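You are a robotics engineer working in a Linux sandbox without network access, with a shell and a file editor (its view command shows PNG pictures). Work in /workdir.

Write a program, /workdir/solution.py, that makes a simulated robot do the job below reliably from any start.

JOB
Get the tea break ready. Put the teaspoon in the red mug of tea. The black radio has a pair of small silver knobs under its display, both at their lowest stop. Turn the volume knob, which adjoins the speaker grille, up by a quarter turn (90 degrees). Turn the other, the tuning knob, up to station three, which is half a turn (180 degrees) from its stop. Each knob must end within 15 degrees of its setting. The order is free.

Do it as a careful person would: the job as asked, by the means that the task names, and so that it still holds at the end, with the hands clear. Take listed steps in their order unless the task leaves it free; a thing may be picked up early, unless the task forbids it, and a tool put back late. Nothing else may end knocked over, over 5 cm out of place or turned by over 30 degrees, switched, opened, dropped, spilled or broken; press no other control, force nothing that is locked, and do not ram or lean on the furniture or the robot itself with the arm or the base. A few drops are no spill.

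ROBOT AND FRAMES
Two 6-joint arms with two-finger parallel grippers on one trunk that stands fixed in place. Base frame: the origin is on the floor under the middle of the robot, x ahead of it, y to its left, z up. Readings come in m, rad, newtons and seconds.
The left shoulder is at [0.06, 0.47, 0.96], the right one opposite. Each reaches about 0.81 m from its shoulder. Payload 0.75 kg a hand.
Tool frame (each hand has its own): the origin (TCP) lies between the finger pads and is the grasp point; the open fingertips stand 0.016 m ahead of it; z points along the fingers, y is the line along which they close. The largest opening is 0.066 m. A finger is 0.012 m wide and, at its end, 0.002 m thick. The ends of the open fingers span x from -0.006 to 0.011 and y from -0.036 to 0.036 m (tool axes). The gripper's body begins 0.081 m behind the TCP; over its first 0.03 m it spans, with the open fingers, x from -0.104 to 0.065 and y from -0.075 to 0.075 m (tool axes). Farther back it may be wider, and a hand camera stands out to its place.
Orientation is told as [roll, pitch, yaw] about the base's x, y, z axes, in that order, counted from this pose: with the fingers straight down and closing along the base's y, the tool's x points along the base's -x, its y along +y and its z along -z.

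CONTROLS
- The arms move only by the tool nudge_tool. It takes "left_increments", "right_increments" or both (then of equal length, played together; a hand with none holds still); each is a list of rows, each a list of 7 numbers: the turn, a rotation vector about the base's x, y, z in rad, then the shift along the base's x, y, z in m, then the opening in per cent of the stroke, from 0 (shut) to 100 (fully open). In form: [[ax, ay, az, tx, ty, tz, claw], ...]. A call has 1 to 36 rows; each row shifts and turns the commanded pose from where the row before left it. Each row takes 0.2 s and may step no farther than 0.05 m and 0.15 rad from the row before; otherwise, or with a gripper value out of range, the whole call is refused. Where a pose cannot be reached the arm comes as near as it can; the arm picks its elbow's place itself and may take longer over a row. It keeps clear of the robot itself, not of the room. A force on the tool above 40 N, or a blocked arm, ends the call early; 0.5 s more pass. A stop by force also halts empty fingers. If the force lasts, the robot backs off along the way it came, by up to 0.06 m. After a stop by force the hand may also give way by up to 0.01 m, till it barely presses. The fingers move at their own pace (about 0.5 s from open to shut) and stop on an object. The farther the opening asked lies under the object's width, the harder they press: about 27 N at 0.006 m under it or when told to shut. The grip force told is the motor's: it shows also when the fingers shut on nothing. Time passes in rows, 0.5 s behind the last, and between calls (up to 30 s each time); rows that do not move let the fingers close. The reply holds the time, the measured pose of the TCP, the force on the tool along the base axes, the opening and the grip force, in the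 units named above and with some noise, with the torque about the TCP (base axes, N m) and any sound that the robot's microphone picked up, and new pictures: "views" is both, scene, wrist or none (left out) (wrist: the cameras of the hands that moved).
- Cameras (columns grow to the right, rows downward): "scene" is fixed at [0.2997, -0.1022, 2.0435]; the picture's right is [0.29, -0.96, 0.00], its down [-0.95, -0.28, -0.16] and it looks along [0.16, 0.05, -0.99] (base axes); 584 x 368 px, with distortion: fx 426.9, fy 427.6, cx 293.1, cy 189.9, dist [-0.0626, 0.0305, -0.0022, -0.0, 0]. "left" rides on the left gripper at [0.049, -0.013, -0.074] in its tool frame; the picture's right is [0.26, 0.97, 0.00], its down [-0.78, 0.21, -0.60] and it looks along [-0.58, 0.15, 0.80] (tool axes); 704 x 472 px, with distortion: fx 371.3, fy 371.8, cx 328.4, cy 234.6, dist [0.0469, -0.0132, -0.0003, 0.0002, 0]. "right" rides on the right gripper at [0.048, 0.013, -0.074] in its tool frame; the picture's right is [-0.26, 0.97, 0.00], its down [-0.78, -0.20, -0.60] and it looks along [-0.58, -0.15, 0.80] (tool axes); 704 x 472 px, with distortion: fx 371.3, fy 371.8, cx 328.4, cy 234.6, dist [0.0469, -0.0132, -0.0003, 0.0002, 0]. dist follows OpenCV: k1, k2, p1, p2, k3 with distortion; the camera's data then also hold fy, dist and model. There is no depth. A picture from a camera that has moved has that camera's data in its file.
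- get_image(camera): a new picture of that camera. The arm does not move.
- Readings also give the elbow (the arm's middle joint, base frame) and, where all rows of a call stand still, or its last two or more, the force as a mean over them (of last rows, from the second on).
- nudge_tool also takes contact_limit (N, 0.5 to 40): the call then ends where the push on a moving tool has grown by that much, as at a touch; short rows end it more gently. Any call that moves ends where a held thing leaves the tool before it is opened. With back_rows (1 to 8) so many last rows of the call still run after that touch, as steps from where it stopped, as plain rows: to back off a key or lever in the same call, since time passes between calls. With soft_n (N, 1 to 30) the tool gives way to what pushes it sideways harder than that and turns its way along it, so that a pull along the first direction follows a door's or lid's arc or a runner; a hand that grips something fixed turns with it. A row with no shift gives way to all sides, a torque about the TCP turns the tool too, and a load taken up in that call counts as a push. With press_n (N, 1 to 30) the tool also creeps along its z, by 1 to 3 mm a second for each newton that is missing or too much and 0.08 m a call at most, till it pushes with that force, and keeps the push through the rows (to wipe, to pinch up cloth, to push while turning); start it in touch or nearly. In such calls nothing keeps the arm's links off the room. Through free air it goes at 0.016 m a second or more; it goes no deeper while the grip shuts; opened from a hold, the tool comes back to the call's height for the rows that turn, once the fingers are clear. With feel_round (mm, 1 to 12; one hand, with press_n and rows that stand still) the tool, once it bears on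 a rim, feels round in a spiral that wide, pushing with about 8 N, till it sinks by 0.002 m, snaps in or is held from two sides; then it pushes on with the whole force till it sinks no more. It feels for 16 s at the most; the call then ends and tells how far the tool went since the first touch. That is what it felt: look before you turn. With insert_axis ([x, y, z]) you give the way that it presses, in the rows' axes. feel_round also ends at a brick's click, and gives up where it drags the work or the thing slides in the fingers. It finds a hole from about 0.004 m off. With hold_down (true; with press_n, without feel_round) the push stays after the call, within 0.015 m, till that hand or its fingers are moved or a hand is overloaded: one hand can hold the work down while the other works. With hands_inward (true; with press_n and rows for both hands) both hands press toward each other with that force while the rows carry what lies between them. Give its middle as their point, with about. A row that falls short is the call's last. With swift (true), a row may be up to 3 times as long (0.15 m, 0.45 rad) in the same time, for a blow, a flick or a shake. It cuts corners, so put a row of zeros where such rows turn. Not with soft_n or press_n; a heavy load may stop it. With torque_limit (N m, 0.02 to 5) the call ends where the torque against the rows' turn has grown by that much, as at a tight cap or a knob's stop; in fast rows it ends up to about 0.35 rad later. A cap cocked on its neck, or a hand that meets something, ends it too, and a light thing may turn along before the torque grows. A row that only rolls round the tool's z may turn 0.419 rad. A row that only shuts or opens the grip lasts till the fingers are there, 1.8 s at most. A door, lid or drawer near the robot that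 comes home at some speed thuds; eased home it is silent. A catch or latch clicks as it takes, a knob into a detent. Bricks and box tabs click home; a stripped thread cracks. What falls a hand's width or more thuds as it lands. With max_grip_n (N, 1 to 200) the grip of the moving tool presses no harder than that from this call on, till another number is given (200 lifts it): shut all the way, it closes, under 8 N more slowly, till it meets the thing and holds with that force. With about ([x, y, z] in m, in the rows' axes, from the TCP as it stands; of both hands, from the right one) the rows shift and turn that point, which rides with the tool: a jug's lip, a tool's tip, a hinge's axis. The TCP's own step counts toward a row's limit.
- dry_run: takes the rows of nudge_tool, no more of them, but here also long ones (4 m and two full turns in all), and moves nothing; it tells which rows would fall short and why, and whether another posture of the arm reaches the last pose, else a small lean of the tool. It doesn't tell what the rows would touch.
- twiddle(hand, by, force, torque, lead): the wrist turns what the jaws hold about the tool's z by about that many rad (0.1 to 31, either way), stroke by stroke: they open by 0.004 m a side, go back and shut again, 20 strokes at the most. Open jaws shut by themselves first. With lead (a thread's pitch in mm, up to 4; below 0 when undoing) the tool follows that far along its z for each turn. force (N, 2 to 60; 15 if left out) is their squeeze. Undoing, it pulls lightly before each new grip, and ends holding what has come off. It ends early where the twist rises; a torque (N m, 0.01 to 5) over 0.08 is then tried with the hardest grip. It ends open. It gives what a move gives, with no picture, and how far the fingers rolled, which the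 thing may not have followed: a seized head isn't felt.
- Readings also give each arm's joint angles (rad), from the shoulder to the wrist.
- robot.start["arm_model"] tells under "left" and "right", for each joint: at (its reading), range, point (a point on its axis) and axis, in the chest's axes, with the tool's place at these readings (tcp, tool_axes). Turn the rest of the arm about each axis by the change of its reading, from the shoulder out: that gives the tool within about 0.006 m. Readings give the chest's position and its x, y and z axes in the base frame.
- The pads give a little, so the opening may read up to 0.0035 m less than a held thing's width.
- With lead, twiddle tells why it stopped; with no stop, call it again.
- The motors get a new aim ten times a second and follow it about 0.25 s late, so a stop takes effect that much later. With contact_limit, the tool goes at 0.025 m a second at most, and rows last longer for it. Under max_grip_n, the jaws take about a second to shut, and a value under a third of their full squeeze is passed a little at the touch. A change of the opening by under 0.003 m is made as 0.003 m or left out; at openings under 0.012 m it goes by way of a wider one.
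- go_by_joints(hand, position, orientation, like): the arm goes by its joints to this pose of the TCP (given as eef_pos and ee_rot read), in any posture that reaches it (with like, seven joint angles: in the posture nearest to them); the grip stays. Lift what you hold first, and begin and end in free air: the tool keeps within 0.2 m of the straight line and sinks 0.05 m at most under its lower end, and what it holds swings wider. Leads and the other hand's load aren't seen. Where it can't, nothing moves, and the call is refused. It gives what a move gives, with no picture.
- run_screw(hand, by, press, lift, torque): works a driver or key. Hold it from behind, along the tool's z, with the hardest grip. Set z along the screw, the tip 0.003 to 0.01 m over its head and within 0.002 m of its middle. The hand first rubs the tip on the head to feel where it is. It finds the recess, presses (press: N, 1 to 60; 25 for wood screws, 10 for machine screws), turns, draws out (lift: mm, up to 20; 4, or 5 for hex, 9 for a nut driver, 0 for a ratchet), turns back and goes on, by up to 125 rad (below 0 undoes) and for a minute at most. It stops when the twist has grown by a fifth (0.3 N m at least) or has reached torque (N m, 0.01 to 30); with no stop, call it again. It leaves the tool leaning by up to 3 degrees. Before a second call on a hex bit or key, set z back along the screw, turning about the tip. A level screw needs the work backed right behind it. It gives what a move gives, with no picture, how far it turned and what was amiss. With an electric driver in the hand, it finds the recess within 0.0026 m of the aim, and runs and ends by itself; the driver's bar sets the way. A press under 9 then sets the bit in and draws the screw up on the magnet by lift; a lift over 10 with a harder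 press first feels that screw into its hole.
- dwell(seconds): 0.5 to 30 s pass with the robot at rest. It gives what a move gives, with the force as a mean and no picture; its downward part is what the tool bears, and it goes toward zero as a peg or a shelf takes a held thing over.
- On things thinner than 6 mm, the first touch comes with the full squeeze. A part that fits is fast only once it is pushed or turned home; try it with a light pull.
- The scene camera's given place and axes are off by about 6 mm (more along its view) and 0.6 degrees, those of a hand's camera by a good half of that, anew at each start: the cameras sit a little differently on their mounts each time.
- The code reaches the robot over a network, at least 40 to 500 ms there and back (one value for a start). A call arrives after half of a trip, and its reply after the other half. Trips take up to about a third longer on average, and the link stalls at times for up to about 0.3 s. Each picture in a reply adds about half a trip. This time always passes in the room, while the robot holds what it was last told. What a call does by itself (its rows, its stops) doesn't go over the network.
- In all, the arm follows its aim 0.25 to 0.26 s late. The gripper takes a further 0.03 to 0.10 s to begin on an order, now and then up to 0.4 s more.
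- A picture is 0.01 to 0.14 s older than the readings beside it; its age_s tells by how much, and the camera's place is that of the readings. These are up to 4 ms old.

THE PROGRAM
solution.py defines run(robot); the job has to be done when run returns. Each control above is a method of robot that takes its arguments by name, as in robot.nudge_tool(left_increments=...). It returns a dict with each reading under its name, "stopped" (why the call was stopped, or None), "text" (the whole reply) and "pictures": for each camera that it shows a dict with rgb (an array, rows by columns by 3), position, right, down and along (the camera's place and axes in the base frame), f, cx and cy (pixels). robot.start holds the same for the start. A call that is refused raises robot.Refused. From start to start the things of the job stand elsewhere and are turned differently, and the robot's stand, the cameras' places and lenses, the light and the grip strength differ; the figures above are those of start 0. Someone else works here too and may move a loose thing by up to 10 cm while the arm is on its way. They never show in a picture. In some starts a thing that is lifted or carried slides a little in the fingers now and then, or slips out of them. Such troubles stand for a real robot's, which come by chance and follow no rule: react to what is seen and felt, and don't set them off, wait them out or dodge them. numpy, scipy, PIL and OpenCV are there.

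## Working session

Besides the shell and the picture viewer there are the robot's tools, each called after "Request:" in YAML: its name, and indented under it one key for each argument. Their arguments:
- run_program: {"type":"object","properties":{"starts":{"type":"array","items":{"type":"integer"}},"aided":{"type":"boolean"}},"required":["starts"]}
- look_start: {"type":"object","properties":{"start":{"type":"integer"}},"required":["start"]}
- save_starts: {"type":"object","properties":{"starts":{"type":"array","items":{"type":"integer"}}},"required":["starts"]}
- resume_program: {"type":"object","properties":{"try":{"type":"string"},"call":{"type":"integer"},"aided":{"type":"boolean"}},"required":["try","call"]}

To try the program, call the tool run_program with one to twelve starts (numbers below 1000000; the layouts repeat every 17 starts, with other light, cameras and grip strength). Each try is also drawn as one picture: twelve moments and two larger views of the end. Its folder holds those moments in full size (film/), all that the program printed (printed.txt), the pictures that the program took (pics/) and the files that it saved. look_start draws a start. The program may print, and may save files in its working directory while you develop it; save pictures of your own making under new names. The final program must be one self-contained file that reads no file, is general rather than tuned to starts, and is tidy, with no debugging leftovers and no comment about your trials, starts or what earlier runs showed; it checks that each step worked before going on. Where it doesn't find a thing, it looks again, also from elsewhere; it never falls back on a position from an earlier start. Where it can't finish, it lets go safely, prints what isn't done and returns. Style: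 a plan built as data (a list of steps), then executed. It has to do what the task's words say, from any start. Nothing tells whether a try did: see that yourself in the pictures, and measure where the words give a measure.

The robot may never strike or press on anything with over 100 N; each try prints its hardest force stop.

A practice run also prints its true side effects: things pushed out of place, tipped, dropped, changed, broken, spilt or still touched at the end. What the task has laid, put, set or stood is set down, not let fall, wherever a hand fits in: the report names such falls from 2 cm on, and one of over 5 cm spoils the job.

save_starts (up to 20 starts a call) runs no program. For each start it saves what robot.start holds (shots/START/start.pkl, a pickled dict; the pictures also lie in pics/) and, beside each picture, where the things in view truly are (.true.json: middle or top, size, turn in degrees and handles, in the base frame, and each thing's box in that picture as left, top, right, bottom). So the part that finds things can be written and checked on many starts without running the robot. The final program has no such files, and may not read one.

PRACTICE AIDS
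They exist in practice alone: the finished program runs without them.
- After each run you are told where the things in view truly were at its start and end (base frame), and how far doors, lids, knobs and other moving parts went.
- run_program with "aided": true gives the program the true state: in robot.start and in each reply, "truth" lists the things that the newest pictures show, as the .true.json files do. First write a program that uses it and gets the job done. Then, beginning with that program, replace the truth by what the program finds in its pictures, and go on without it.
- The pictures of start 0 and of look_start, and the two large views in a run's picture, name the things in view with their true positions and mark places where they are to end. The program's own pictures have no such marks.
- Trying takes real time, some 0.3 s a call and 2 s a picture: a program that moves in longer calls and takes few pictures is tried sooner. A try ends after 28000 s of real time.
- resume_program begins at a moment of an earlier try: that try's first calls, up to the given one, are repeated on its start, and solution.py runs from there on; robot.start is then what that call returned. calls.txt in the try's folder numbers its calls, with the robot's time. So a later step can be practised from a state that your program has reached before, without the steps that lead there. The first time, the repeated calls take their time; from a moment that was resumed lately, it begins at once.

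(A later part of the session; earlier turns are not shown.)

Request:
run_program:
  starts: [114,115,116,117,118,119]
  aided: true

```text
start 114: the program ran to its end; ended at 278 s after 134 calls; force stops 0; side effects: none; picture: runs/023_start114/film.png
truly, at the start (base frame, m): teaspoon middle [0.364, 0.096, 0.917], turned 94.0 degrees; red mug middle [0.397, -0.055, 0.958], turned -14.0 degrees; site radio volume knob middle [0.771, -0.302, 0.966], turned to 0.0 degrees (shut 0.0, open 270.0); site radio tuning knob middle [0.771, -0.349, 0.966], turned to 0.0 degrees (shut 0.0, open 270.0); blue mug middle [0.438, 0.486, 0.958], turned -130.0 degrees; lid middle [0.51, -0.25, 0.998], turned -90.0 degrees; biscuit tin middle [0.51, -0.25, 0.952], turned -90.0 degrees; milk mug middle [0.59, 0.481, 0.965], turned -90.0 degrees; yellow mug middle [0.456, 0.202, 0.958], turned -70.0 degrees; kettle switch middle [0.634, 0.412, 0.948], turned to 0.0 degrees (shut 0.0, open 14.0); bread slice middle [0.41, -0.49, 0.917]; kettle lid middle [0.731, 0.464, 1.125], turned to -0.0 degrees (shut 0.0, open 82.0)
truly, at the end (base frame, m): teaspoon middle [0.391, -0.042, 0.973], turned -147.0 degrees; red mug middle [0.4, -0.056, 0.958], turned -15.0 degrees; site radio volume knob middle [0.771, -0.302, 0.966], turned to 0.0 degrees (shut 0.0, open 270.0); site radio tuning knob middle [0.771, -0.349, 0.966], turned to 0.0 degrees (shut 0.0, open 270.0); bread slice middle [0.41, -0.49, 0.917]; toaster cancel button middle [0.585, -0.57, 0.948], slid to -0.0 (shut 0.0, open 0.002); toaster browning dial middle [0.581, -0.63, 0.948], turned to 100.0 degrees (shut 0.0, open 250.0); lid middle [0.51, -0.25, 0.998], turned -90.0 degrees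; yellow mug middle [0.456, 0.202, 0.958], turned -70.0 degrees; biscuit tin middle [0.51, -0.25, 0.952], turned -90.0 degrees
truly, parts that move: site radio volume knob turns from 0 (shut) to 270 (open) degrees: 0 at the start, 0 to 0 on the way, 0 at the end; site radio tuning knob turns from 0 (shut) to 270 (open) degrees: 0 at the start, 0 to 0 on the way, 0 at the end; kettle switch turns from 0 (shut) to 14 (open) degrees: 0 at the start, 0 to 0 on the way, 0 at the end; kettle lid turns from 0 (shut) to 82 (open) degrees: -0 at the start, -0 to -0 on the way, -0 at the end; toaster browning dial turns from 0 (shut) to 250 (open) degrees: 100 at the start, 100 to 100 on the way, 100 at the end; fan heater heat dial turns from 0 (shut) to 120 (open) degrees: 0 at the start, 0 to 0 on the way, 0 at the end; toaster cancel button slides from 0 (shut) to 2 (open) mm: -0 at the start, -0 to -0 on the way, -0 at the end
ok True
calls 135

start 115: the program ran to its end; ended at 77 s after 42 calls; force stops 0; side effects: none; picture: runs/023_start115/film.png
truly, at the start (base frame, m): teaspoon middle [0.383, 0.089, 0.917], turned 6.0 degrees; red mug middle [0.372, -0.05, 0.958], turned 152.0 degrees; site radio volume knob middle [0.721, -0.302, 0.966], turned to 0.0 degrees (shut 0.0, open 270.0); site radio tuning knob middle [0.721, -0.349, 0.966], turned to 0.0 degrees (shut 0.0, open 270.0); blue mug middle [0.388, 0.486, 0.958], turned -130.0 degrees; lid middle [0.46, -0.25, 0.998], turned -90.0 degrees; biscuit tin middle [0.46, -0.25, 0.952], turned -90.0 degrees; milk mug middle [0.54, 0.481, 0.965], turned -90.0 degrees; yellow mug middle [0.406, 0.203, 0.958], turned -70.0 degrees; kettle switch middle [0.583, 0.413, 0.948], turned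 to 0.0 degrees (shut 0.0, open 14.0); kettle lid middle [0.681, 0.465, 1.125], turned to -0.0 degrees (shut 0.0, open 82.0); bread slice middle [0.36, -0.49, 0.917]; kettle middle [0.68, 0.437, 1.024], turned -90.0 degrees
truly, at the end (base frame, m): teaspoon middle [0.399, -0.08, 0.981], turned 122.0 degrees; red mug middle [0.372, -0.05, 0.958], turned 152.0 degrees; site radio volume knob middle [0.721, -0.302, 0.966], turned to 0.0 degrees (shut 0.0, open 270.0); site radio tuning knob middle [0.721, -0.349, 0.966], turned to 0.0 degrees (shut 0.0, open 270.0); bread slice middle [0.36, -0.49, 0.917]; toaster cancel button middle [0.535, -0.57, 0.948], slid to -0.0 (shut 0.0, open 0.002); milk mug middle [0.54, 0.481, 0.965], turned -90.0 degrees; toaster browning dial middle [0.532, -0.63, 0.948], turned to 100.0 degrees (shut 0.0, open 250.0); lid middle [0.46, -0.25, 0.998], turned -90.0 degrees; toaster lever middle [0.641, -0.6, 1.036], slid to -0.0 (shut 0.0, open 0.076); yellow mug middle [0.406, 0.203, 0.958], turned -70.0 degrees; kettle switch middle [0.583, 0.413, 0.948], turned to 0.0 degrees (shut 0.0, open 14.0); biscuit tin middle [0.46, -0.25, 0.952], turned -90.0 degrees; kettle lid middle [0.681, 0.465, 1.125], turned to -0.0 degrees (shut 0.0, open 82.0)
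truly, parts that move: site radio volume knob turns from 0 (shut) to 270 (open) degrees: 0 at the start, 0 to 0 on the way, 0 at the end; site radio tuning knob turns from 0 (shut) to 270 (open) degrees: 0 at the start, 0 to 0 on the way, 0 at the end; kettle switch turns from 0 (shut) to 14 (open) degrees: 0 at the start, 0 to 0 on the way, 0 at the end; kettle lid turns from 0 (shut) to 82 (open) degrees: -0 at the start, -0 to -0 on the way, -0 at the end; toaster browning dial turns from 0 (shut) to 250 (open) degrees: 100 at the start, 100 to 100 on the way, 100 at the end; toaster lever slides from 0 (shut) to 76 (open) mm: -0 at the start, -0 to -0 on the way, -0 at the end; fan heater heat dial turns from 0 (shut) to 120 (open) degrees: 0 at the start, 0 to 0 on the way, 0 at the end; toaster cancel button slides from 0 (shut) to 2 (open) mm: -0 at the start, -0 to -0 on the way, -0 at the end
ok True
calls 43

start 116: the program ran to its end; ended at 150 s after 92 calls; force stops 0; side effects: none; picture: runs/023_start116/film.png
truly, at the start (base frame, m): teaspoon middle [0.535, 0.131, 0.917], turned 93.0 degrees; red mug middle [0.379, 0.052, 0.958], turned 154.0 degrees; site radio volume knob middle [0.771, -0.202, 0.966], turned to 0.0 degrees (shut 0.0, open 270.0); site radio tuning knob middle [0.771, -0.249, 0.966], turned to 0.0 degrees (shut 0.0, open 270.0); lid middle [0.51, -0.15, 0.998], turned -90.0 degrees; blue mug middle [0.438, 0.586, 0.958], turned -130.0 degrees; yellow mug middle [0.456, 0.302, 0.958], turned -70.0 degrees; biscuit tin middle [0.51, -0.15, 0.952], turned -90.0 degrees; bread slice middle [0.41, -0.39, 0.917]; milk mug middle [0.59, 0.581, 0.965], turned -90.0 degrees; kettle switch middle [0.634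, 0.512, 0.948], turned to 0.0 degrees (shut 0.0, open 14.0)
truly, at the end (base frame, m): teaspoon middle [0.419, 0.043, 0.98], turned -175.0 degrees; red mug middle [0.379, 0.052, 0.958], turned 154.0 degrees; site radio volume knob middle [0.771, -0.202, 0.966], turned to 0.0 degrees (shut 0.0, open 270.0); site radio tuning knob middle [0.771, -0.249, 0.966], turned to 0.0 degrees (shut 0.0, open 270.0); bread slice middle [0.41, -0.39, 0.917]; yellow mug middle [0.456, 0.302, 0.958], turned -70.0 degrees; toaster browning dial middle [0.581, -0.53, 0.948], turned to 100.0 degrees (shut 0.0, open 250.0); toaster cancel button middle [0.585, -0.47, 0.948], slid to -0.0 (shut 0.0, open 0.002); microwave door middle [0.308, -0.934, 0.992], turned to 0.0 degrees (shut 0.0, open 100.0)
truly, parts that move: site radio volume knob turns from 0 (shut) to 270 (open) degrees: 0 at the start, 0 to 0 on the way, 0 at the end; site radio tuning knob turns from 0 (shut) to 270 (open) degrees: 0 at the start, 0 to 0 on the way, 0 at the end; kettle switch turns from 0 (shut) to 14 (open) degrees: 0 at the start, 0 to 0 on the way, 0 at the end; toaster browning dial turns from 0 (shut) to 250 (open) degrees: 100 at the start, 100 to 100 on the way, 100 at the end; microwave door turns from 0 (shut) to 100 (open) degrees: 0 at the start, 0 to 0 on the way, 0 at the end; fan heater heat dial turns from 0 (shut) to 120 (open) degrees: 0 at the start, 0 to 0 on the way, 0 at the end; toaster lever slides from 0 (shut) to 76 (open) mm: -0 at the start, -0 to -0 on the way, -0 at the end; toaster cancel button slides from 0 (shut) to 2 (open) mm: -0 at the start, -0 to -0 on the way, -0 at the end
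ok True
calls 93

start 117: the program ran to its end; ended at 73 s after 42 calls; force stops 0; side effects: none; picture: runs/023_start117/film.png
truly, at the start (base frame, m): teaspoon middle [0.43, 0.18, 0.917], turned 0.0 degrees; red mug middle [0.469, 0.075, 0.958], turned 61.0 degrees; site radio volume knob middle [0.771, -0.202, 0.966], turned to 0.0 degrees (shut 0.0, open 270.0); site radio tuning knob middle [0.771, -0.249, 0.966], turned to 0.0 degrees (shut 0.0, open 270.0); lid middle [0.51, -0.15, 0.998], turned -90.0 degrees; blue mug middle [0.438, 0.586, 0.958], turned -130.0 degrees; yellow mug middle [0.456, 0.302, 0.958], turned -70.0 degrees; biscuit tin middle [0.51, -0.15, 0.952], turned -90.0 degrees; bread slice middle [0.41, -0.39, 0.917]; milk mug middle [0.59, 0.581, 0.965], turned -90.0 degrees; kettle switch middle [0.634, 0.512, 0.948], turned to 0.0 degrees (shut 0.0, open 14.0); kettle lid middle [0.731, 0.564, 1.125], turned to -0.0 degrees (shut 0.0, open 82.0)
truly, at the end (base frame, m): teaspoon middle [0.478, 0.042, 0.981], turned 133.0 degrees; red mug middle [0.469, 0.075, 0.958], turned 61.0 degrees; site radio volume knob middle [0.771, -0.202, 0.966], turned to 0.0 degrees (shut 0.0, open 270.0); site radio tuning knob middle [0.771, -0.249, 0.966], turned to 0.0 degrees (shut 0.0, open 270.0); blue mug middle [0.438, 0.586, 0.958], turned -130.0 degrees; bread slice middle [0.41, -0.39, 0.917]; yellow mug middle [0.456, 0.302, 0.958], turned -70.0 degrees; toaster browning dial middle [0.581, -0.53, 0.948], turned to 100.0 degrees (shut 0.0, open 250.0); milk mug middle [0.59, 0.581, 0.965], turned -90.0 degrees; toaster cancel button middle [0.585, -0.47, 0.948], slid to -0.0 (shut 0.0, open 0.002); kettle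 switch middle [0.634, 0.512, 0.948], turned to 0.0 degrees (shut 0.0, open 14.0); microwave door middle [0.308, -0.934, 0.992], turned to 0.0 degrees (shut 0.0, open 100.0)
truly, parts that move: site radio volume knob turns from 0 (shut) to 270 (open) degrees: 0 at the start, 0 to 0 on the way, 0 at the end; site radio tuning knob turns from 0 (shut) to 270 (open) degrees: 0 at the start, 0 to 0 on the way, 0 at the end; kettle switch turns from 0 (shut) to 14 (open) degrees: 0 at the start, 0 to 0 on the way, 0 at the end; kettle lid turns from 0 (shut) to 82 (open) degrees: -0 at the start, -0 to -0 on the way, -0 at the end; toaster browning dial turns from 0 (shut) to 250 (open) degrees: 100 at the start, 100 to 100 on the way, 100 at the end; toaster cancel button slides from 0 (shut) to 2 (open) mm: -0 at the start, -0 to -0 on the way, -0 at the end; microwave door turns from 0 (shut) to 100 (open) degrees: 0 at the start, 0 to 0 on the way, 0 at the end; toaster lever slides from 0 (shut) to 76 (open) mm: -0 at the start, -0 to -0 on the way, -0 at the end
ok True
calls 43

start 118: the program ran to its end; ended at 73 s after 44 calls; force stops 0; side effects: none; picture: runs/023_start118/film.png
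truly, at the start (base frame, m): teaspoon middle [0.296, 0.007, 0.917], turned -103.0 degrees; red mug middle [0.462, -0.046, 0.958], turned 7.0 degrees; site radio volume knob middle [0.721, -0.302, 0.966], turned to 0.0 degrees (shut 0.0, open 270.0); site radio tuning knob middle [0.721, -0.349, 0.966], turned to 0.0 degrees (shut 0.0, open 270.0); blue mug middle [0.388, 0.486, 0.958], turned -130.0 degrees; lid middle [0.46, -0.25, 0.998], turned -90.0 degrees; biscuit tin middle [0.46, -0.25, 0.952], turned -90.0 degrees; milk mug middle [0.54, 0.481, 0.965], turned -90.0 degrees; bread slice middle [0.36, -0.49, 0.917]; yellow mug middle [0.406, 0.202, 0.958], turned -70.0 degrees; kettle switch middle [0.584, 0.412, 0.948], turned to 0.0 degrees (shut 0.0, open 14.0); kettle lid middle [0.681, 0.464, 1.125], turned to -0.0 degrees (shut 0.0, open 82.0); kettle middle [0.68, 0.436, 1.024], turned -90.0 degrees
truly, at the end (base frame, m): teaspoon middle [0.467, -0.054, 0.981], turned 160.0 degrees; red mug middle [0.462, -0.046, 0.958], turned 7.0 degrees; site radio volume knob middle [0.721, -0.302, 0.966], turned to 0.0 degrees (shut 0.0, open 270.0); site radio tuning knob middle [0.721, -0.349, 0.966], turned to 0.0 degrees (shut 0.0, open 270.0); bread slice middle [0.36, -0.49, 0.917]; toaster cancel button middle [0.535, -0.57, 0.948], slid to -0.0 (shut 0.0, open 0.002); toaster browning dial middle [0.531, -0.63, 0.948], turned to 100.0 degrees (shut 0.0, open 250.0); lid middle [0.46, -0.25, 0.998], turned -90.0 degrees; yellow mug middle [0.406, 0.202, 0.958], turned -70.0 degrees; toaster lever middle [0.641, -0.6, 1.036], slid to -0.0 (shut 0.0, open 0.076); biscuit tin middle [0.46, -0.25, 0.952], turned -90.0 degrees
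truly, parts that move: site radio volume knob turns from 0 (shut) to 270 (open) degrees: 0 at the start, 0 to 0 on the way, 0 at the end; site radio tuning knob turns from 0 (shut) to 270 (open) degrees: 0 at the start, 0 to 0 on the way, 0 at the end; kettle switch turns from 0 (shut) to 14 (open) degrees: 0 at the start, 0 to 0 on the way, 0 at the end; kettle lid turns from 0 (shut) to 82 (open) degrees: -0 at the start, -0 to -0 on the way, -0 at the end; toaster browning dial turns from 0 (shut) to 250 (open) degrees: 100 at the start, 100 to 100 on the way, 100 at the end; toaster lever slides from 0 (shut) to 76 (open) mm: -0 at the start, -0 to -0 on the way, -0 at the end; fan heater heat dial turns from 0 (shut) to 120 (open) degrees: 0 at the start, 0 to 0 on the way, 0 at the end; toaster cancel button slides from 0 (shut) to 2 (open) mm: -0 at the start, -0 to -0 on the way, -0 at the end
ok True
calls 45

start 119: the program ran to its end; ended at 144 s after 97 calls; force stops 0; side effects: none; picture: runs/023_start119/film.png
truly, at the start (base frame, m): teaspoon middle [0.545, 0.14, 0.917], turned 120.0 degrees; red mug middle [0.368, 0.077, 0.958], turned 111.0 degrees; site radio volume knob middle [0.771, -0.202, 0.966], turned to 0.0 degrees (shut 0.0, open 270.0); site radio tuning knob middle [0.771, -0.249, 0.966], turned to 0.0 degrees (shut 0.0, open 270.0); blue mug middle [0.438, 0.586, 0.958], turned -130.0 degrees; lid middle [0.51, -0.15, 0.998], turned -90.0 degrees; yellow mug middle [0.456, 0.302, 0.958], turned -70.0 degrees; biscuit tin middle [0.51, -0.15, 0.952], turned -90.0 degrees; milk mug middle [0.59, 0.581, 0.965], turned -90.0 degrees; bread slice middle [0.41, -0.39, 0.917]; kettle switch middle [0.634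, 0.512, 0.948], turned to 0.0 degrees (shut 0.0, open 14.0); kettle lid middle [0.731, 0.564, 1.125], turned to -0.0 degrees (shut 0.0, open 82.0)
truly, at the end (base frame, m): teaspoon middle [0.396, 0.054, 0.981], turned 130.0 degrees; red mug middle [0.368, 0.077, 0.958], turned 111.0 degrees; site radio volume knob middle [0.771, -0.202, 0.966], turned to 0.0 degrees (shut 0.0, open 270.0); site radio tuning knob middle [0.771, -0.249, 0.966], turned to 0.0 degrees (shut 0.0, open 270.0); blue mug middle [0.438, 0.586, 0.958], turned -130.0 degrees; bread slice middle [0.41, -0.39, 0.917]; yellow mug middle [0.456, 0.302, 0.958], turned -70.0 degrees; toaster browning dial middle [0.581, -0.53, 0.948], turned to 100.0 degrees (shut 0.0, open 250.0); toaster cancel button middle [0.585, -0.47, 0.948], slid to -0.0 (shut 0.0, open 0.002); milk mug middle [0.59, 0.581, 0.965], turned -90.0 degrees; kettle switch middle [0.634, 0.512, 0.948], turned to 0.0 degrees (shut 0.0, open 14.0); microwave door middle [0.308, -0.934, 0.992], turned to 0.0 degrees (shut 0.0, open 100.0)
truly, parts that move: site radio volume knob turns from 0 (shut) to 270 (open) degrees: 0 at the start, 0 to 0 on the way, 0 at the end; site radio tuning knob turns from 0 (shut) to 270 (open) degrees: 0 at the start, 0 to 0 on the way, 0 at the end; kettle switch turns from 0 (shut) to 14 (open) degrees: 0 at the start, 0 to 0 on the way, 0 at the end; kettle lid turns from 0 (shut) to 82 (open) degrees: -0 at the start, -0 to -0 on the way, -0 at the end; toaster browning dial turns from 0 (shut) to 250 (open) degrees: 100 at the start, 100 to 100 on the way, 100 at the end; microwave door turns from 0 (shut) to 100 (open) degrees: 0 at the start, 0 to 0 on the way, 0 at the end; fan heater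 heat dial turns from 0 (shut) to 120 (open) degrees: 0 at the start, 0 to 0 on the way, 0 at the end; toaster lever slides from 0 (shut) to 76 (open) mm: -0 at the start, -0 to -0 on the way, -0 at the end
ok True
calls 98
```

```bash
cd /workdir; ls; ls dev; wc -l src/*
```

```text
dev
pics
runs
shots
solution.py
src
start0
v
build.py
cases.pkl
cases.py
dbg.py
e1.py
e10.py
e11.py
e12.py
e13.py
e14.py
e15.py
e16.py
e17.py
e18.py
e19.py
e2.py
e20.py
e3.py
e4.py
e5.py
e6.py
e7.py
e8.py
e9.py
e_edge.py
e_false.py
ed.py
exp_base.py
lag.py
lib.py
mont.py
moved1.pkl
moved1b.pkl
rep.py
show.sh
sol.py
src_022
sv.py
t_cal.py
t_far.py
t_hang.py
t_moved.py
t_mugs.py
t_near.py
t_plan.py
t_radio.py
t_scene.py
t_spoon.py
t_tight.py
t_watch.py
t_wp.py
watchcases.py
x1.py
x10.py
x11.py
x12.py
x2.py
x3.py
x4.py
x5.py
x6.py
x7.py
x8.py
x9.py
  235 src/10_core.py
  321 src/20_arm.py
  111 src/40_radio_eye.py
  157 src/50_radio.py
  297 src/60_table_eye.py
  232 src/70_spoon_plan.py
  322 src/80_spoon.py
   41 src/90_main.py
 1716 total
```

```bash
cd /workdir; cat src/10_core.py src/20_arm.py
```

```text
"""Tea break: stand the teaspoon in the red mug, and set the radio's two knobs.

Lengths are in metres and angles in radians, in the robot's base frame unless a
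name says otherwise. An orientation is a matrix whose columns are a frame's axes.
"""
from collections import namedtuple
from functools import partial

import cv2
import numpy as np
from scipy import ndimage
from scipy.optimize import least_squares
from scipy.spatial import KDTree
from scipy.spatial.transform import Rotation

X, Y, Z = np.eye(3)
DEG = np.pi / 180
COUNTER = 0.91                      # height of the counter's top


class Trouble(Exception):
    """A step didn't work out."""


# ---------------------------------------------------------------- geometry

Pose = namedtuple("Pose", "pos rot")


def turn(vector):
    """The matrix of a rotation vector."""
    return cv2.Rodrigues(np.asarray(vector, float))[0]


def turn_between(start, end):
    """The rotation vector that takes one orientation to another."""
    return Rotation.from_matrix(end @ start.T).as_rotvec()


def unit(vector):
    return vector / np.linalg.norm(vector, axis=-1, keepdims=True)


def wrap(angle):
    return (angle + np.pi) % (2 * np.pi) - np.pi


def heading(angle):
    return np.array([np.cos(angle), np.sin(angle), 0.0])


def place(pose, points):
    """Points of a frame, told in the base frame. The pose may be a stack of poses."""
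    origin = pose.pos[:, None] if pose.pos.ndim > 1 else pose.pos
    return origin + np.asarray(points) @ np.swapaxes(pose.rot, -1, -2)


def within(pose, points):
    """Points of the base frame, told in a frame. The pose may be a stack of poses."""
    origin = pose.pos[:, None] if pose.pos.ndim > 1 else pose.pos
    return (np.asarray(points) - origin) @ pose.rot


def shifted(pose, shift):
    return Pose(pose.pos + shift, pose.rot)


def between(start, end, part):
    """The pose that lies this part of the straight way from start to end."""
    return Pose(start.pos + part * (end.pos - start.pos),
                turn(part * turn_between(start.rot, end.rot)) @ start.rot)


def polyline(corners, pieces):
    """The line through these corners, each stretch cut into short segments."""
    corners = np.asarray(corners, float)
    parts = np.linspace(0.08, 0.92, pieces + 1)[:, None]
    points = corners[:-1, None] + parts * np.diff(corners, axis=0)[:, None]
    return np.stack([points[:, :-1], points[:, 1:]], axis=2).reshape(-1, 2, 3)


def circle(centre, first, second, radius, pieces):
    """A circle as short segments, running from the first axis to the second."""
    angles = np.linspace(0, 2 * np.pi, pieces + 1)[:, None]
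    points = centre + radius * (np.cos(angles) * first + np.sin(angles) * second)
    return np.stack([points[:-1], points[1:]], axis=1)


# ---------------------------------------------------------------- pictures

class View:
    """A picture together with its camera."""

    def __init__(self, picture):
        self.rgb = cv2.GaussianBlur(np.asarray(picture["rgb"], np.float32), (0, 0), 0.8)
        self.grey = self.rgb.mean(axis=2)
        self.camera = Pose(np.array(picture["position"], float),
                           np.column_stack([picture[k] for k in ("right", "down", "along")]))
        self.focal = np.array([picture["f"], picture.get("fy", picture["f"])], float)
        self.centre = np.array([picture["cx"], picture["cy"]], float)
        self.dist = np.array(picture.get("dist", np.zeros(5)), float)
        self.clear = np.ones(self.grey.shape, np.float32)     # 0 where the fingers hide the room

    def project(self, points):
        local = within(self.camera, points)
        flat = local[..., :2] / np.maximum(local[..., 2:], 1e-3)
        u, v = flat[..., 0], flat[..., 1]
        k1, k2, p1, p2, k3 = self.dist
        r2 = np.minimum(u * u + v * v, 1.8)
        gain = 1 + r2 * (k1 + r2 * (k2 + r2 * k3))
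        bent = np.stack([u * gain + 2 * p1 * u * v + p2 * (r2 + 2 * u * u),
                         v * gain + 2 * p2 * u * v + p1 * (r2 + 2 * v * v)], axis=-1)
        return bent * self.focal + self.centre

    def rays(self, pixels):
        flat = (np.asarray(pixels, float).reshape(-1, 1, 2) - self.centre) / self.focal
        flat = cv2.undistortPoints(flat, np.eye(3), self.dist).reshape(-1, 2)
        rays = np.column_stack([flat, np.ones(len(flat))]) @ self.camera.rot.T
        return unit(rays).reshape(*np.shape(pixels)[:-1], 3)

    def on_level(self, pixels, height):
        """Where these pixels' rays meet a level plane."""
        rays = self.rays(pixels)
        return self.camera.pos + rays * (height - self.camera.pos[2]) / rays[..., 2:]

    def sees(self, pixels):
        return sample(self.clear, pixels, cv2.BORDER_CONSTANT) > 0.99


def sample(image, pixels, outside=cv2.BORDER_REPLICATE):
    """The image's values at these pixels."""
    spots = np.clip(pixels, -9, 9999).astype(np.float32).reshape(-1, 2)
    block = np.resize(spots, (len(spots) // 512 + 1, 512, 2))
    values = cv2.remap(image, block, None, cv2.INTER_LINEAR, borderMode=outside)
    return values.reshape(-1, *image.shape[2:])[:len(spots)].reshape(np.shape(pixels)[:-1] + image.shape[2:])


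def likeness(image, valid, pattern):
    """The correlation of a pattern with each place of an image, over the valid pixels alone."""
    valid, pattern = valid.astype(np.float32), pattern.astype(np.float32)
    image, ones = (image - image.mean()).astype(np.float32) * valid, np.ones_like(pattern)

    def total(values, weights):
        return cv2.matchTemplate(values, weights, cv2.TM_CCORR)

    count = np.maximum(total(valid, ones), 1)
    seen, meant = total(image, ones), total(valid, pattern)
    both = total(image, pattern) - seen * meant / count
    seen_spread = total(image ** 2, ones) - seen ** 2 / count + 0.002 * pattern.size
    meant_spread = total(valid, pattern ** 2) - meant ** 2 / count + 0.002 * pattern.size
    return both / np.sqrt(np.abs(seen_spread * meant_spread)) * np.sqrt(count / pattern.size)


def edge_marks(view, segments):
    """The segments' middles in the picture, and the normals to their right."""
    ends = view.project(segments)
    along = unit(ends[:, 1] - ends[:, 0] + 1e-9)
    return ends.mean(axis=1), np.column_stack([-along[:, 1], along[:, 0]])


def brighter(image):
    """A measure of edges: how much brighter the image is on a line's right than on its left."""
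    return lambda spots, step: sample(image, spots + step) - sample(image, spots - step)


def differing(image):
    """A measure of edges: how much a colour image differs between a line's two sides."""
    return lambda spots, step: np.sqrt((brighter(image)(spots, step) ** 2).mean(axis=-1))


def by_parts(measures, lengths):
    """A measure of edges that has another measure for each part of an outline."""
    cuts = np.cumsum(lengths)[:-1]
    return lambda spots, step: np.concatenate([
        measure(*part) for measure, *part in zip(measures, np.split(spots, cuts), np.split(step, cuts))])


def search_outline(view, edge, outline, guesses, reach, strong):
    """Slide each guess's outline over the picture; give the best guess and its shift in pixels.

    An outline is a set of short segments; edge measures the picture across them, and
    counts in full from the value strong on.
    """
    steps = np.arange(-reach, reach + 1, 2.0)
    shifts = np.stack(np.meshgrid(steps, steps), axis=-1).reshape(-1, 2)
    best = (-np.inf, None, None)
    for guess in guesses:
        middles, normals = edge_marks(view, outline(guess))
        spots = middles[:, None] + shifts
        scores = (np.tanh(edge(spots, 2 * normals[:, None]) / strong) * view.sees(spots)).sum(axis=0)
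        if scores.max() > best[0]:
            best = (scores.max(), guess, shifts[scores.argmax()])
    return best[1:]


Fit = namedtuple("Fit", "value seen matched")


def fit_outline(view, edge, outline, guess, spread, least, reaches=(6, 4, 2.5, 2.5), shift=0, slack=1.5):
    """Adjust an outline's parameters till it lies on the picture's edges.

    spread is how far each parameter may be from the guess, least the weakest edge
    that counts. The result tells which segments are in sight, and which of them lie
    within slack pixels of an edge.
    """
    value = guess = np.array(guess, float)
    for reach in reaches:
        middles, normals = edge_marks(view, outline(value))
        middles, shift = middles + shift, 0
        offsets = np.arange(-reach, reach + 0.01, 0.25)
        spots = middles[:, None] + offsets[:, None] * normals[:, None]
        rise = edge(spots, normals[:, None])
        found = spots[np.arange(len(spots)), rise.argmax(axis=1)]
        seen = view.sees(spots).all(axis=1)
        usable = seen & (rise.max(axis=1) > least)

        def misses(trial):
            return ((view.project(outline(trial)).mean(axis=1) - found) * normals).sum(axis=1)

        def costs(scaled):
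            miss = misses(guess + scaled * spread)[usable]
            soft = 0.25 * reach
            return np.r_[np.sign(miss) * soft * np.sqrt(np.log1p((miss / soft) ** 2)), 0.7 * scaled]

        if usable.sum() < 8:
            return Fit(value, seen, np.zeros_like(seen))
        first = least_squares(lambda s: np.r_[misses(guess + s * spread)[usable], s],
                              (value - guess) / spread, loss="soft_l1", max_nfev=10).x
        value = guess + least_squares(costs, first, max_nfev=15).x * spread
    return Fit(value, seen, usable & (np.abs(misses(value)) < slack))


def share(fit, part=slice(None)):
    """The share of an outline's visible segments that lie on an edge."""
    return fit.matched[part].sum() / max(fit.seen[part].sum(), 1)


# ---------------------------------------------------------------- arms

STROKE = 0.066                      # widest opening of a gripper
TIP = np.array([0.004, 0.0, 0.016])  # middle between the fingertips, in the tool frame
FINGERS_DOWN = np.diag([-1.0, 1.0, -1.0])
JOINT_PLAY = np.array([1.5, 19.0, 4.0, 1.5, 2.0, 2.0]) * 1e-3   # how far friction lets a joint lag
LAG_TRUST = np.array([0.6, 1.0, 0.7, 0.5, 0.5, 0.5])            # how much one move tells of the lag
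LEAST_BEND = 0.45                   # of the elbow: a straighter arm can't be steered finely
LEAST_WRIST_BEND = 0.2


class Arm:
    """The kinematics of one arm."""

    def __init__(self, start, side):
        model = start["arm_model"][side]
        chest = Pose(np.array(start["chest position"]), np.array(start["chest axes"]).T)
        self.used = [i for i, axis in enumerate(model["axis"]) if np.linalg.norm(axis) > 0.5]
        self.home = np.array(model["at"])[self.used]
        self.low, self.high = np.array(model["range"])[self.used].T
        self.points = place(chest, model["point"])[self.used]
        self.axes = unit(np.array(model["axis"])[self.used]) @ chest.rot.T
        axes = Rotation.from_matrix(chest.rot @ np.array(model["tool_axes"]).T).as_matrix()
        self.tool = Pose(place(chest, model["tcp"]), axes)
        self.upright = self.chain(np.zeros(6))

    def chain(self, joints):
        """The tool's pose, and a point on each joint's axis with that axis."""
        rot, pos, points, axes = np.eye(3), np.zeros(3), [], []
        for point, axis, angle in zip(self.points, self.axes, joints - self.home):
            points.append(rot @ point + pos)
            axes.append(rot @ axis)
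            rot = rot @ turn(axis * angle)
            pos = points[-1] - rot @ point
        return Pose(rot @ self.tool.pos + pos, rot @ self.tool.rot), np.array(points), np.array(axes)

    def pose(self, joints):
        return self.chain(joints)[0]

    def steer(self, joints, goal, weight):
        """The error of the tool's pose, and how each joint moves the tool. Turns count by weight."""
        pose, points, axes = self.chain(joints)
        error = np.r_[goal.pos - pose.pos, weight * turn_between(pose.rot, goal.rot)]
        return error, np.vstack([np.cross(axes, pose.pos - points).T, weight * axes.T])

    def postures(self, goals):
        """The joint angles for many poses at once, with the elbow up; out of reach, it is straight."""
        tool, (_, shoulder, elbow, _, wrist, _), axes = self.upright
        upper, fore = np.linalg.norm(elbow - shoulder), np.linalg.norm(wrist - elbow)
        crank = np.arcsin((elbow - shoulder)[0] / upper)
        x, y, z = (goals.pos - np.linalg.norm(tool.pos - wrist) * goals.rot[..., 2] - shoulder).T
        bend = np.arccos(np.clip((x * x + y * y + z * z - upper ** 2 - fore ** 2) / (2 * upper * fore), -1, 1))
        lean = np.arctan2(np.hypot(x, y), z) - np.arctan2(fore * np.sin(bend), upper + fore * np.cos(bend))
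        forearm = Rotation.from_euler("ZY", np.stack([np.arctan2(y, x), lean + bend], axis=-1))
        wrist_angles = (forearm.inv() * Rotation.from_matrix(goals.rot)).as_euler("ZYZ").T
        return np.stack([np.arctan2(y, x), lean - crank, bend + crank, *wrist_angles], axis=-1) * axes.sum(axis=1)

    def solve(self, goal, near=None):
        """The joint angles for a pose that lie next to the given ones; None if there are none."""
        joints = self.postures(goal) if near is None else np.array(near, float)
        for _ in range(40):
            error, jacobian = self.steer(joints, goal, 0.2)
            if np.linalg.norm(error) < 2e-5:
                return joints
            step = jacobian.T @ np.linalg.solve(jacobian @ jacobian.T + 2e-6 * np.eye(6), error)
            joints = joints + step * min(1.0, 0.3 / np.abs(step).max())
            joints[2] = max(joints[2], 0.22)
        return None

    def room(self, joints):
        """How far postures are from the nearest joint limit, and from a straight elbow or wrist."""
        limits = np.minimum(joints - self.low, self.high - joints).min(axis=-1)
        return np.minimum(limits, np.minimum(joints[..., 2] - LEAST_BEND, joints[..., 4] - LEAST_WRIST_BEND))


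def finger_outline(opening):
    """The edges of both fingers near their tips, as the hand's camera sees them (tool frame)."""
    pad = opening / 2 - 0.0002
    upper = [[0.0134, pad + 0.0141, -0.009], [0.0089, pad + 0.0023, 0.016]]
    lower = [[0.0089, pad, 0.016], [-0.0008, pad, 0.016], [-0.0106, pad + 0.0027, -0.009]]
    finger = np.vstack([polyline(upper, 14), polyline(lower[:2], 6), polyline(lower[1:], 14)])
    return np.vstack([finger, (finger * [1, -1, 1])[:, ::-1]])


def finger_cover(view, tool, opening):
    """Mark the part of a hand camera's picture that the fingers hide."""
    pad = opening / 2 - 0.001
    finger = np.array([[0.0100, pad, 0.017], [0.0100, pad + 0.004, 0.017], [-0.0018, pad, 0.017],
                       [0.0190, pad + 0.026, -0.030], [-0.0200, pad + 0.003, -0.030],
                       [0.0240, pad + 0.045, -0.045], [-0.0330, pad + 0.002, -0.060],
                       [0.0290, pad + 0.002, -0.036], [0.0200, pad + 0.060, -0.066]])
    for side in (1, -1):
        corners = np.clip(view.project(place(tool, finger * [1, side, 1])), -4000, 4000)
        cv2.fillConvexPoly(view.clear, cv2.convexHull(corners.astype(np.int32)), 0)


class Hand:
    """One arm with its gripper and camera.

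    The joints come to rest behind their command, by an amount that depends on the way
    they last moved. The hand keeps track of that lag and aims past a goal by as much.
    """

    def __init__(self, robot, side):
        self.robot, self.side = robot, side
        self.arm = Arm(robot.start, side)
        self.joints = np.array(robot.start[side + "_joint angles"])[self.arm.used]
        self.read(robot.start)
        self.aim = self.joints.copy()           # the commanded joint angles
        self.sag = np.zeros(6)                  # the middle of each joint's lag
        self.opening = self.width               # the commanded opening
        self.camera_shift = None                # error of the camera's mount, in the tool frame

    def read(self, reply):
        angles = Rotation.from_euler("xyz", reply[self.side + "_ee_rot"])
        self.pose = Pose(np.array(reply[self.side + "_eef_pos"]), angles.as_matrix() @ FINGERS_DOWN)
        self.width = reply[self.side + "_grip_width"]
        self.force = np.array(reply[self.side + "_contact_force"])
        told = np.array(reply[self.side + "_joint angles"])[self.arm.used]
        solved = self.arm.solve(self.pose, told)
        self.joints = told if solved is None or np.abs(solved - told).max() > 0.02 else solved

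    def steps(self, start, end):
        """The tool's turn and shift from one posture to the next, halved till each part fits in a row."""
        a, b = self.arm.pose(start), self.arm.pose(end)
        turned, shift = turn_between(a.rot, b.rot), b.pos - a.pos
        if np.linalg.norm(turned) < 0.145 and np.linalg.norm(shift) < 0.048:
            return [np.r_[turned, shift].tolist()]
        return self.steps(start, (start + end) / 2) + self.steps((start + end) / 2, end)

    def send(self, aims, rest=1, **limits):
        """Command these joint angles row by row. Tell whether all rows ran."""
        claw = float(np.clip(100 * self.opening / STROKE, 0, 100))
        steps = [step for start, end in zip([self.aim, *aims], aims) for step in self.steps(start, end)]
        rows = [step + [claw] for step in steps + [[0.0] * 6] * rest]
        for first in range(0, len(rows), 36):
            reply = self.robot.nudge_tool(**{self.side + "_increments": rows[first:first + 36]}, **limits)
            self.read(reply)
            if reply["stopped"] or "out of reach" in reply["text"]:
                self.aim = self.joints - self.sag
                return False
        self.aim = np.array([self.aim, *aims][-1])
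        return True

    def follow(self, postures, pace=0.025, **limits):
        """Go through these postures, at most pace metres a row. Tell whether the hand got through."""
        aims, aim, passed, ways = [], self.aim, self.joints, np.zeros(6)
        for posture in postures:
            moves = np.abs(posture - passed) > 0.0006
            ways = np.where(moves, np.sign(posture - passed), ways)
            goal = np.where(moves, posture - self.sag + ways * JOINT_PLAY, aim)
            goal = np.clip(goal, self.arm.low + 0.002, self.arm.high - 0.002)
            a, b = self.arm.pose(aim), self.arm.pose(goal)
            rows = max(np.linalg.norm(b.pos - a.pos) / pace, np.abs(goal - aim).max() / 0.12,
                       np.linalg.norm(turn_between(a.rot, b.rot)) / 0.1, 0.5)
            aims += list(np.linspace(aim, goal, int(np.ceil(rows)) + 1)[1:])
            aim, passed = goal, np.where(moves, posture, passed)
        before = self.joints
        if not self.send(aims, **limits):
            return False
        lag = self.joints - self.aim
        sag = np.where(ways != 0, lag + ways * JOINT_PLAY, np.clip(self.sag, lag - JOINT_PLAY, lag + JOINT_PLAY))
        stuck = (ways != 0) & ((self.joints - before) * ways < 0.0004)
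        self.sag += LAG_TRUST * (sag - self.sag) - 0.1 * stuck * ways * JOINT_PLAY
        return True

    def go_through(self, postures, pace=0.025, **limits):
        if not self.follow(postures, pace, **limits):
            raise Trouble(f"the {self.side} arm was stopped on its way")

    def straight_way(self, goal, start=None):
        """Postures along the straight way to a pose; None if the arm can't keep to it."""
        joints = self.joints if start is None else start
        origin = self.arm.pose(joints)
        count = max(np.linalg.norm(goal.pos - origin.pos) / 0.02,
                    np.linalg.norm(turn_between(origin.rot, goal.rot)) / 0.1, 1)
        way = []
        for part in np.linspace(0, 1, int(np.ceil(count)) + 1)[1:]:
            joints = self.arm.solve(between(origin, goal, part), joints)
            if joints is None or (joints < self.arm.low).any() or (joints > self.arm.high).any():
                return None
            way.append(joints)
        return way

    def go(self, goal, pace=0.025):
        """Move straight to a pose."""
        way = self.straight_way(goal)
        if way is None:
            raise Trouble(f"the {self.side} arm can't reach a pose that it needs")
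        self.go_through(way, pace)

    def swing_to(self, joints):
        """Go to a posture through free air. This also tells the arm its command anew."""
        goal = self.arm.pose(joints)
        like = np.zeros(7)
        like[self.arm.used] = joints
        angles = Rotation.from_matrix(goal.rot @ FINGERS_DOWN).as_euler("xyz")
        try:
            reply = self.robot.go_by_joints(hand=self.side, position=goal.pos.tolist(),
                                            orientation=angles.tolist(), like=like.tolist())
        except self.robot.Refused as refusal:
            raise Trouble(f"the {self.side} arm has no way to go: {refusal}") from None
        ways = np.sign(joints - self.joints) * (np.abs(joints - self.joints) > 0.06)
        self.read(reply)
        self.aim = self.joints.copy() if reply["stopped"] else np.array(joints)
        self.sag = self.joints - self.aim + ways * JOINT_PLAY
        if reply["stopped"]:
            raise Trouble(f"the {self.side} arm was stopped on its way")

    def settle(self, goal, tolerance=0.001):
        """Correct what a move left over, to a tolerance along each of the tool's axes.

        The shoulder is the coarsest joint: it is spared where a slight tilt does as well.
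        """
        weight = 0.012
        for _ in range(8):
            error, jacobian = self.arm.steer(self.joints, goal, weight)
            if (np.abs(error[:3] @ goal.rot) < tolerance).all() and np.linalg.norm(error[3:]) < weight * 3 * DEG:
                return
            for free in (np.arange(6) != 1, np.full(6, True)):
                damped = np.vstack([jacobian * free, 0.003 * np.eye(6)])
                step = np.linalg.lstsq(damped, np.r_[error, np.zeros(6)], rcond=None)[0]
                if np.linalg.norm(error - jacobian @ step) < weight * 2.5 * DEG:
                    break
            self.go_through([self.joints + step], 0.01, rest=2)

    def touch_down(self, spot, depth):
        """Lower the hand step by step over a spot till it rests lightly on something; tell whether it does."""
        step, heights, pushes = 0.003, [self.pose.pos[2]] * 3, [self.force[2]] * 2
        for count in range(1, int(depth / step) + 2):
            shift = 0.4 * (spot - self.pose.pos) * [1, 1, 0] - step * Z
            before, aim = self.aim, self.arm.solve(shifted(self.arm.pose(self.aim), shift), self.aim)
            if aim is None or not self.send([aim]):
                raise Trouble(f"the {self.side} arm was stopped on its way down")
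            heights.append(self.pose.pos[2])
            pushes.append(self.force[2])
            print('' if count > 1 else '      steps', '%.1f/%.0f' % (1000 * (heights[-1] - spot[2]), self.force[2]), end='')  # DBG
            pushed = count > 1 and pushes[-1] > 10 and pushes[-1] - pushes[-3] > 6 and heights[-2] - heights[-1] < step / 2
            if pushed or count > 2 and heights[-4] - heights[-1] < step / 2:
                self.send([before])
                return True
        return False

    def withdraw(self):
        """Back off from whatever the hand is at, rise, and go to rest beside the work."""
        if self.pose.pos[2] < COUNTER + 0.2:
            self.follow(self.straight_way(shifted(self.pose, -0.05 * self.pose.rot[:, 2])) or [])
            reach = np.linalg.norm((self.pose.pos - self.arm.upright[1][1])[:2])
            self.follow([self.joints - max(COUNTER + 0.25 - self.pose.pos[2], 0) / reach * (np.arange(6) == 1)], 0.04)
        rest = np.array([0.25, 0.53 if self.side == "left" else -0.53, COUNTER + 0.27])
        if np.linalg.norm(self.pose.pos - rest) > 0.03:
            self.swing_to(self.arm.solve(Pose(rest, turn(-Y * 10 * DEG) @ FINGERS_DOWN)))

    def rolled_from(self, pose):
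        """How far the tool is turned round its own axis, from that pose."""
        return turn_between(pose.rot, self.pose.rot) @ self.pose.rot[:, 2]

    def eased(self):
        """The command with the strain taken off the shoulder, so that friction holds it where it is."""
        return np.where(np.arange(6) == 1, self.joints - self.sag, self.aim)

    def relax(self):
        """Take the strain off all joints, so that none creeps on."""
        self.send([self.joints - self.sag], rest=2)

    def swivel(self, angle):
        """Turn the first joint alone, to this angle."""
        self.go_through([np.r_[angle, self.joints[1:]]], 0.04)

    def roll(self, angle):
        """Turn the wrist's last joint alone."""
        goal = self.eased()
        goal[5] = self.joints[5] + angle
        if not self.send(np.linspace(self.eased(), goal, int(abs(angle) / 0.1) + 2)):
            raise Trouble(f"the {self.side} wrist was stopped")

    def grip(self, opening, force=200):
        """Move the fingers alone; give the width at which they come to rest."""
        self.opening = opening
        self.send([self.eased()], rest=4, max_grip_n=force)
        return self.width

    def squeeze(self, opening):
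        """Move the fingers alone, and keep the arm's push."""
        self.opening = opening
        self.send([], rest=6)
        return self.width

    def open(self):
        if self.width < STROKE - 0.002:
            self.grip(STROKE)

    def look(self, reply=None):
        """A picture of the hand's camera, with the camera's place corrected."""
        reply = reply or self.robot.get_image(camera=self.side)
        if self.side + "_eef_pos" in reply:
            self.read(reply)
        view = View(reply["pictures"][self.side])
        if self.camera_shift is None and self.width > 0.9 * STROKE:
            self.calibrate(view)
        if self.camera_shift is not None:
            view.camera = shifted(view.camera, self.pose.rot @ self.camera_shift)
        finger_cover(view, self.pose, self.width)
        return view

    def calibrate(self, view):
        """Find where the camera sits on its mount, from where it sees the open fingers."""
        fingers = finger_outline(self.width)

        def outline(shift):
            return place(self.pose, fingers - shift)

        along = within(Pose(np.zeros(3), self.pose.rot), view.camera.rot[:, 2])
        guesses = [along * depth for depth in np.arange(-0.009, 0.01, 0.0015)]
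        guess, shift = search_outline(view, brighter(view.grey), outline, guesses, 40, 25)
        fit = fit_outline(view, brighter(view.grey), outline, guess, np.full(3, 0.01), 5, shift=shift)
        half = len(fingers) // 2
        if min(share(fit, slice(half)), share(fit, slice(half, None))) > 0.6:
            self.camera_shift = fit.value
```

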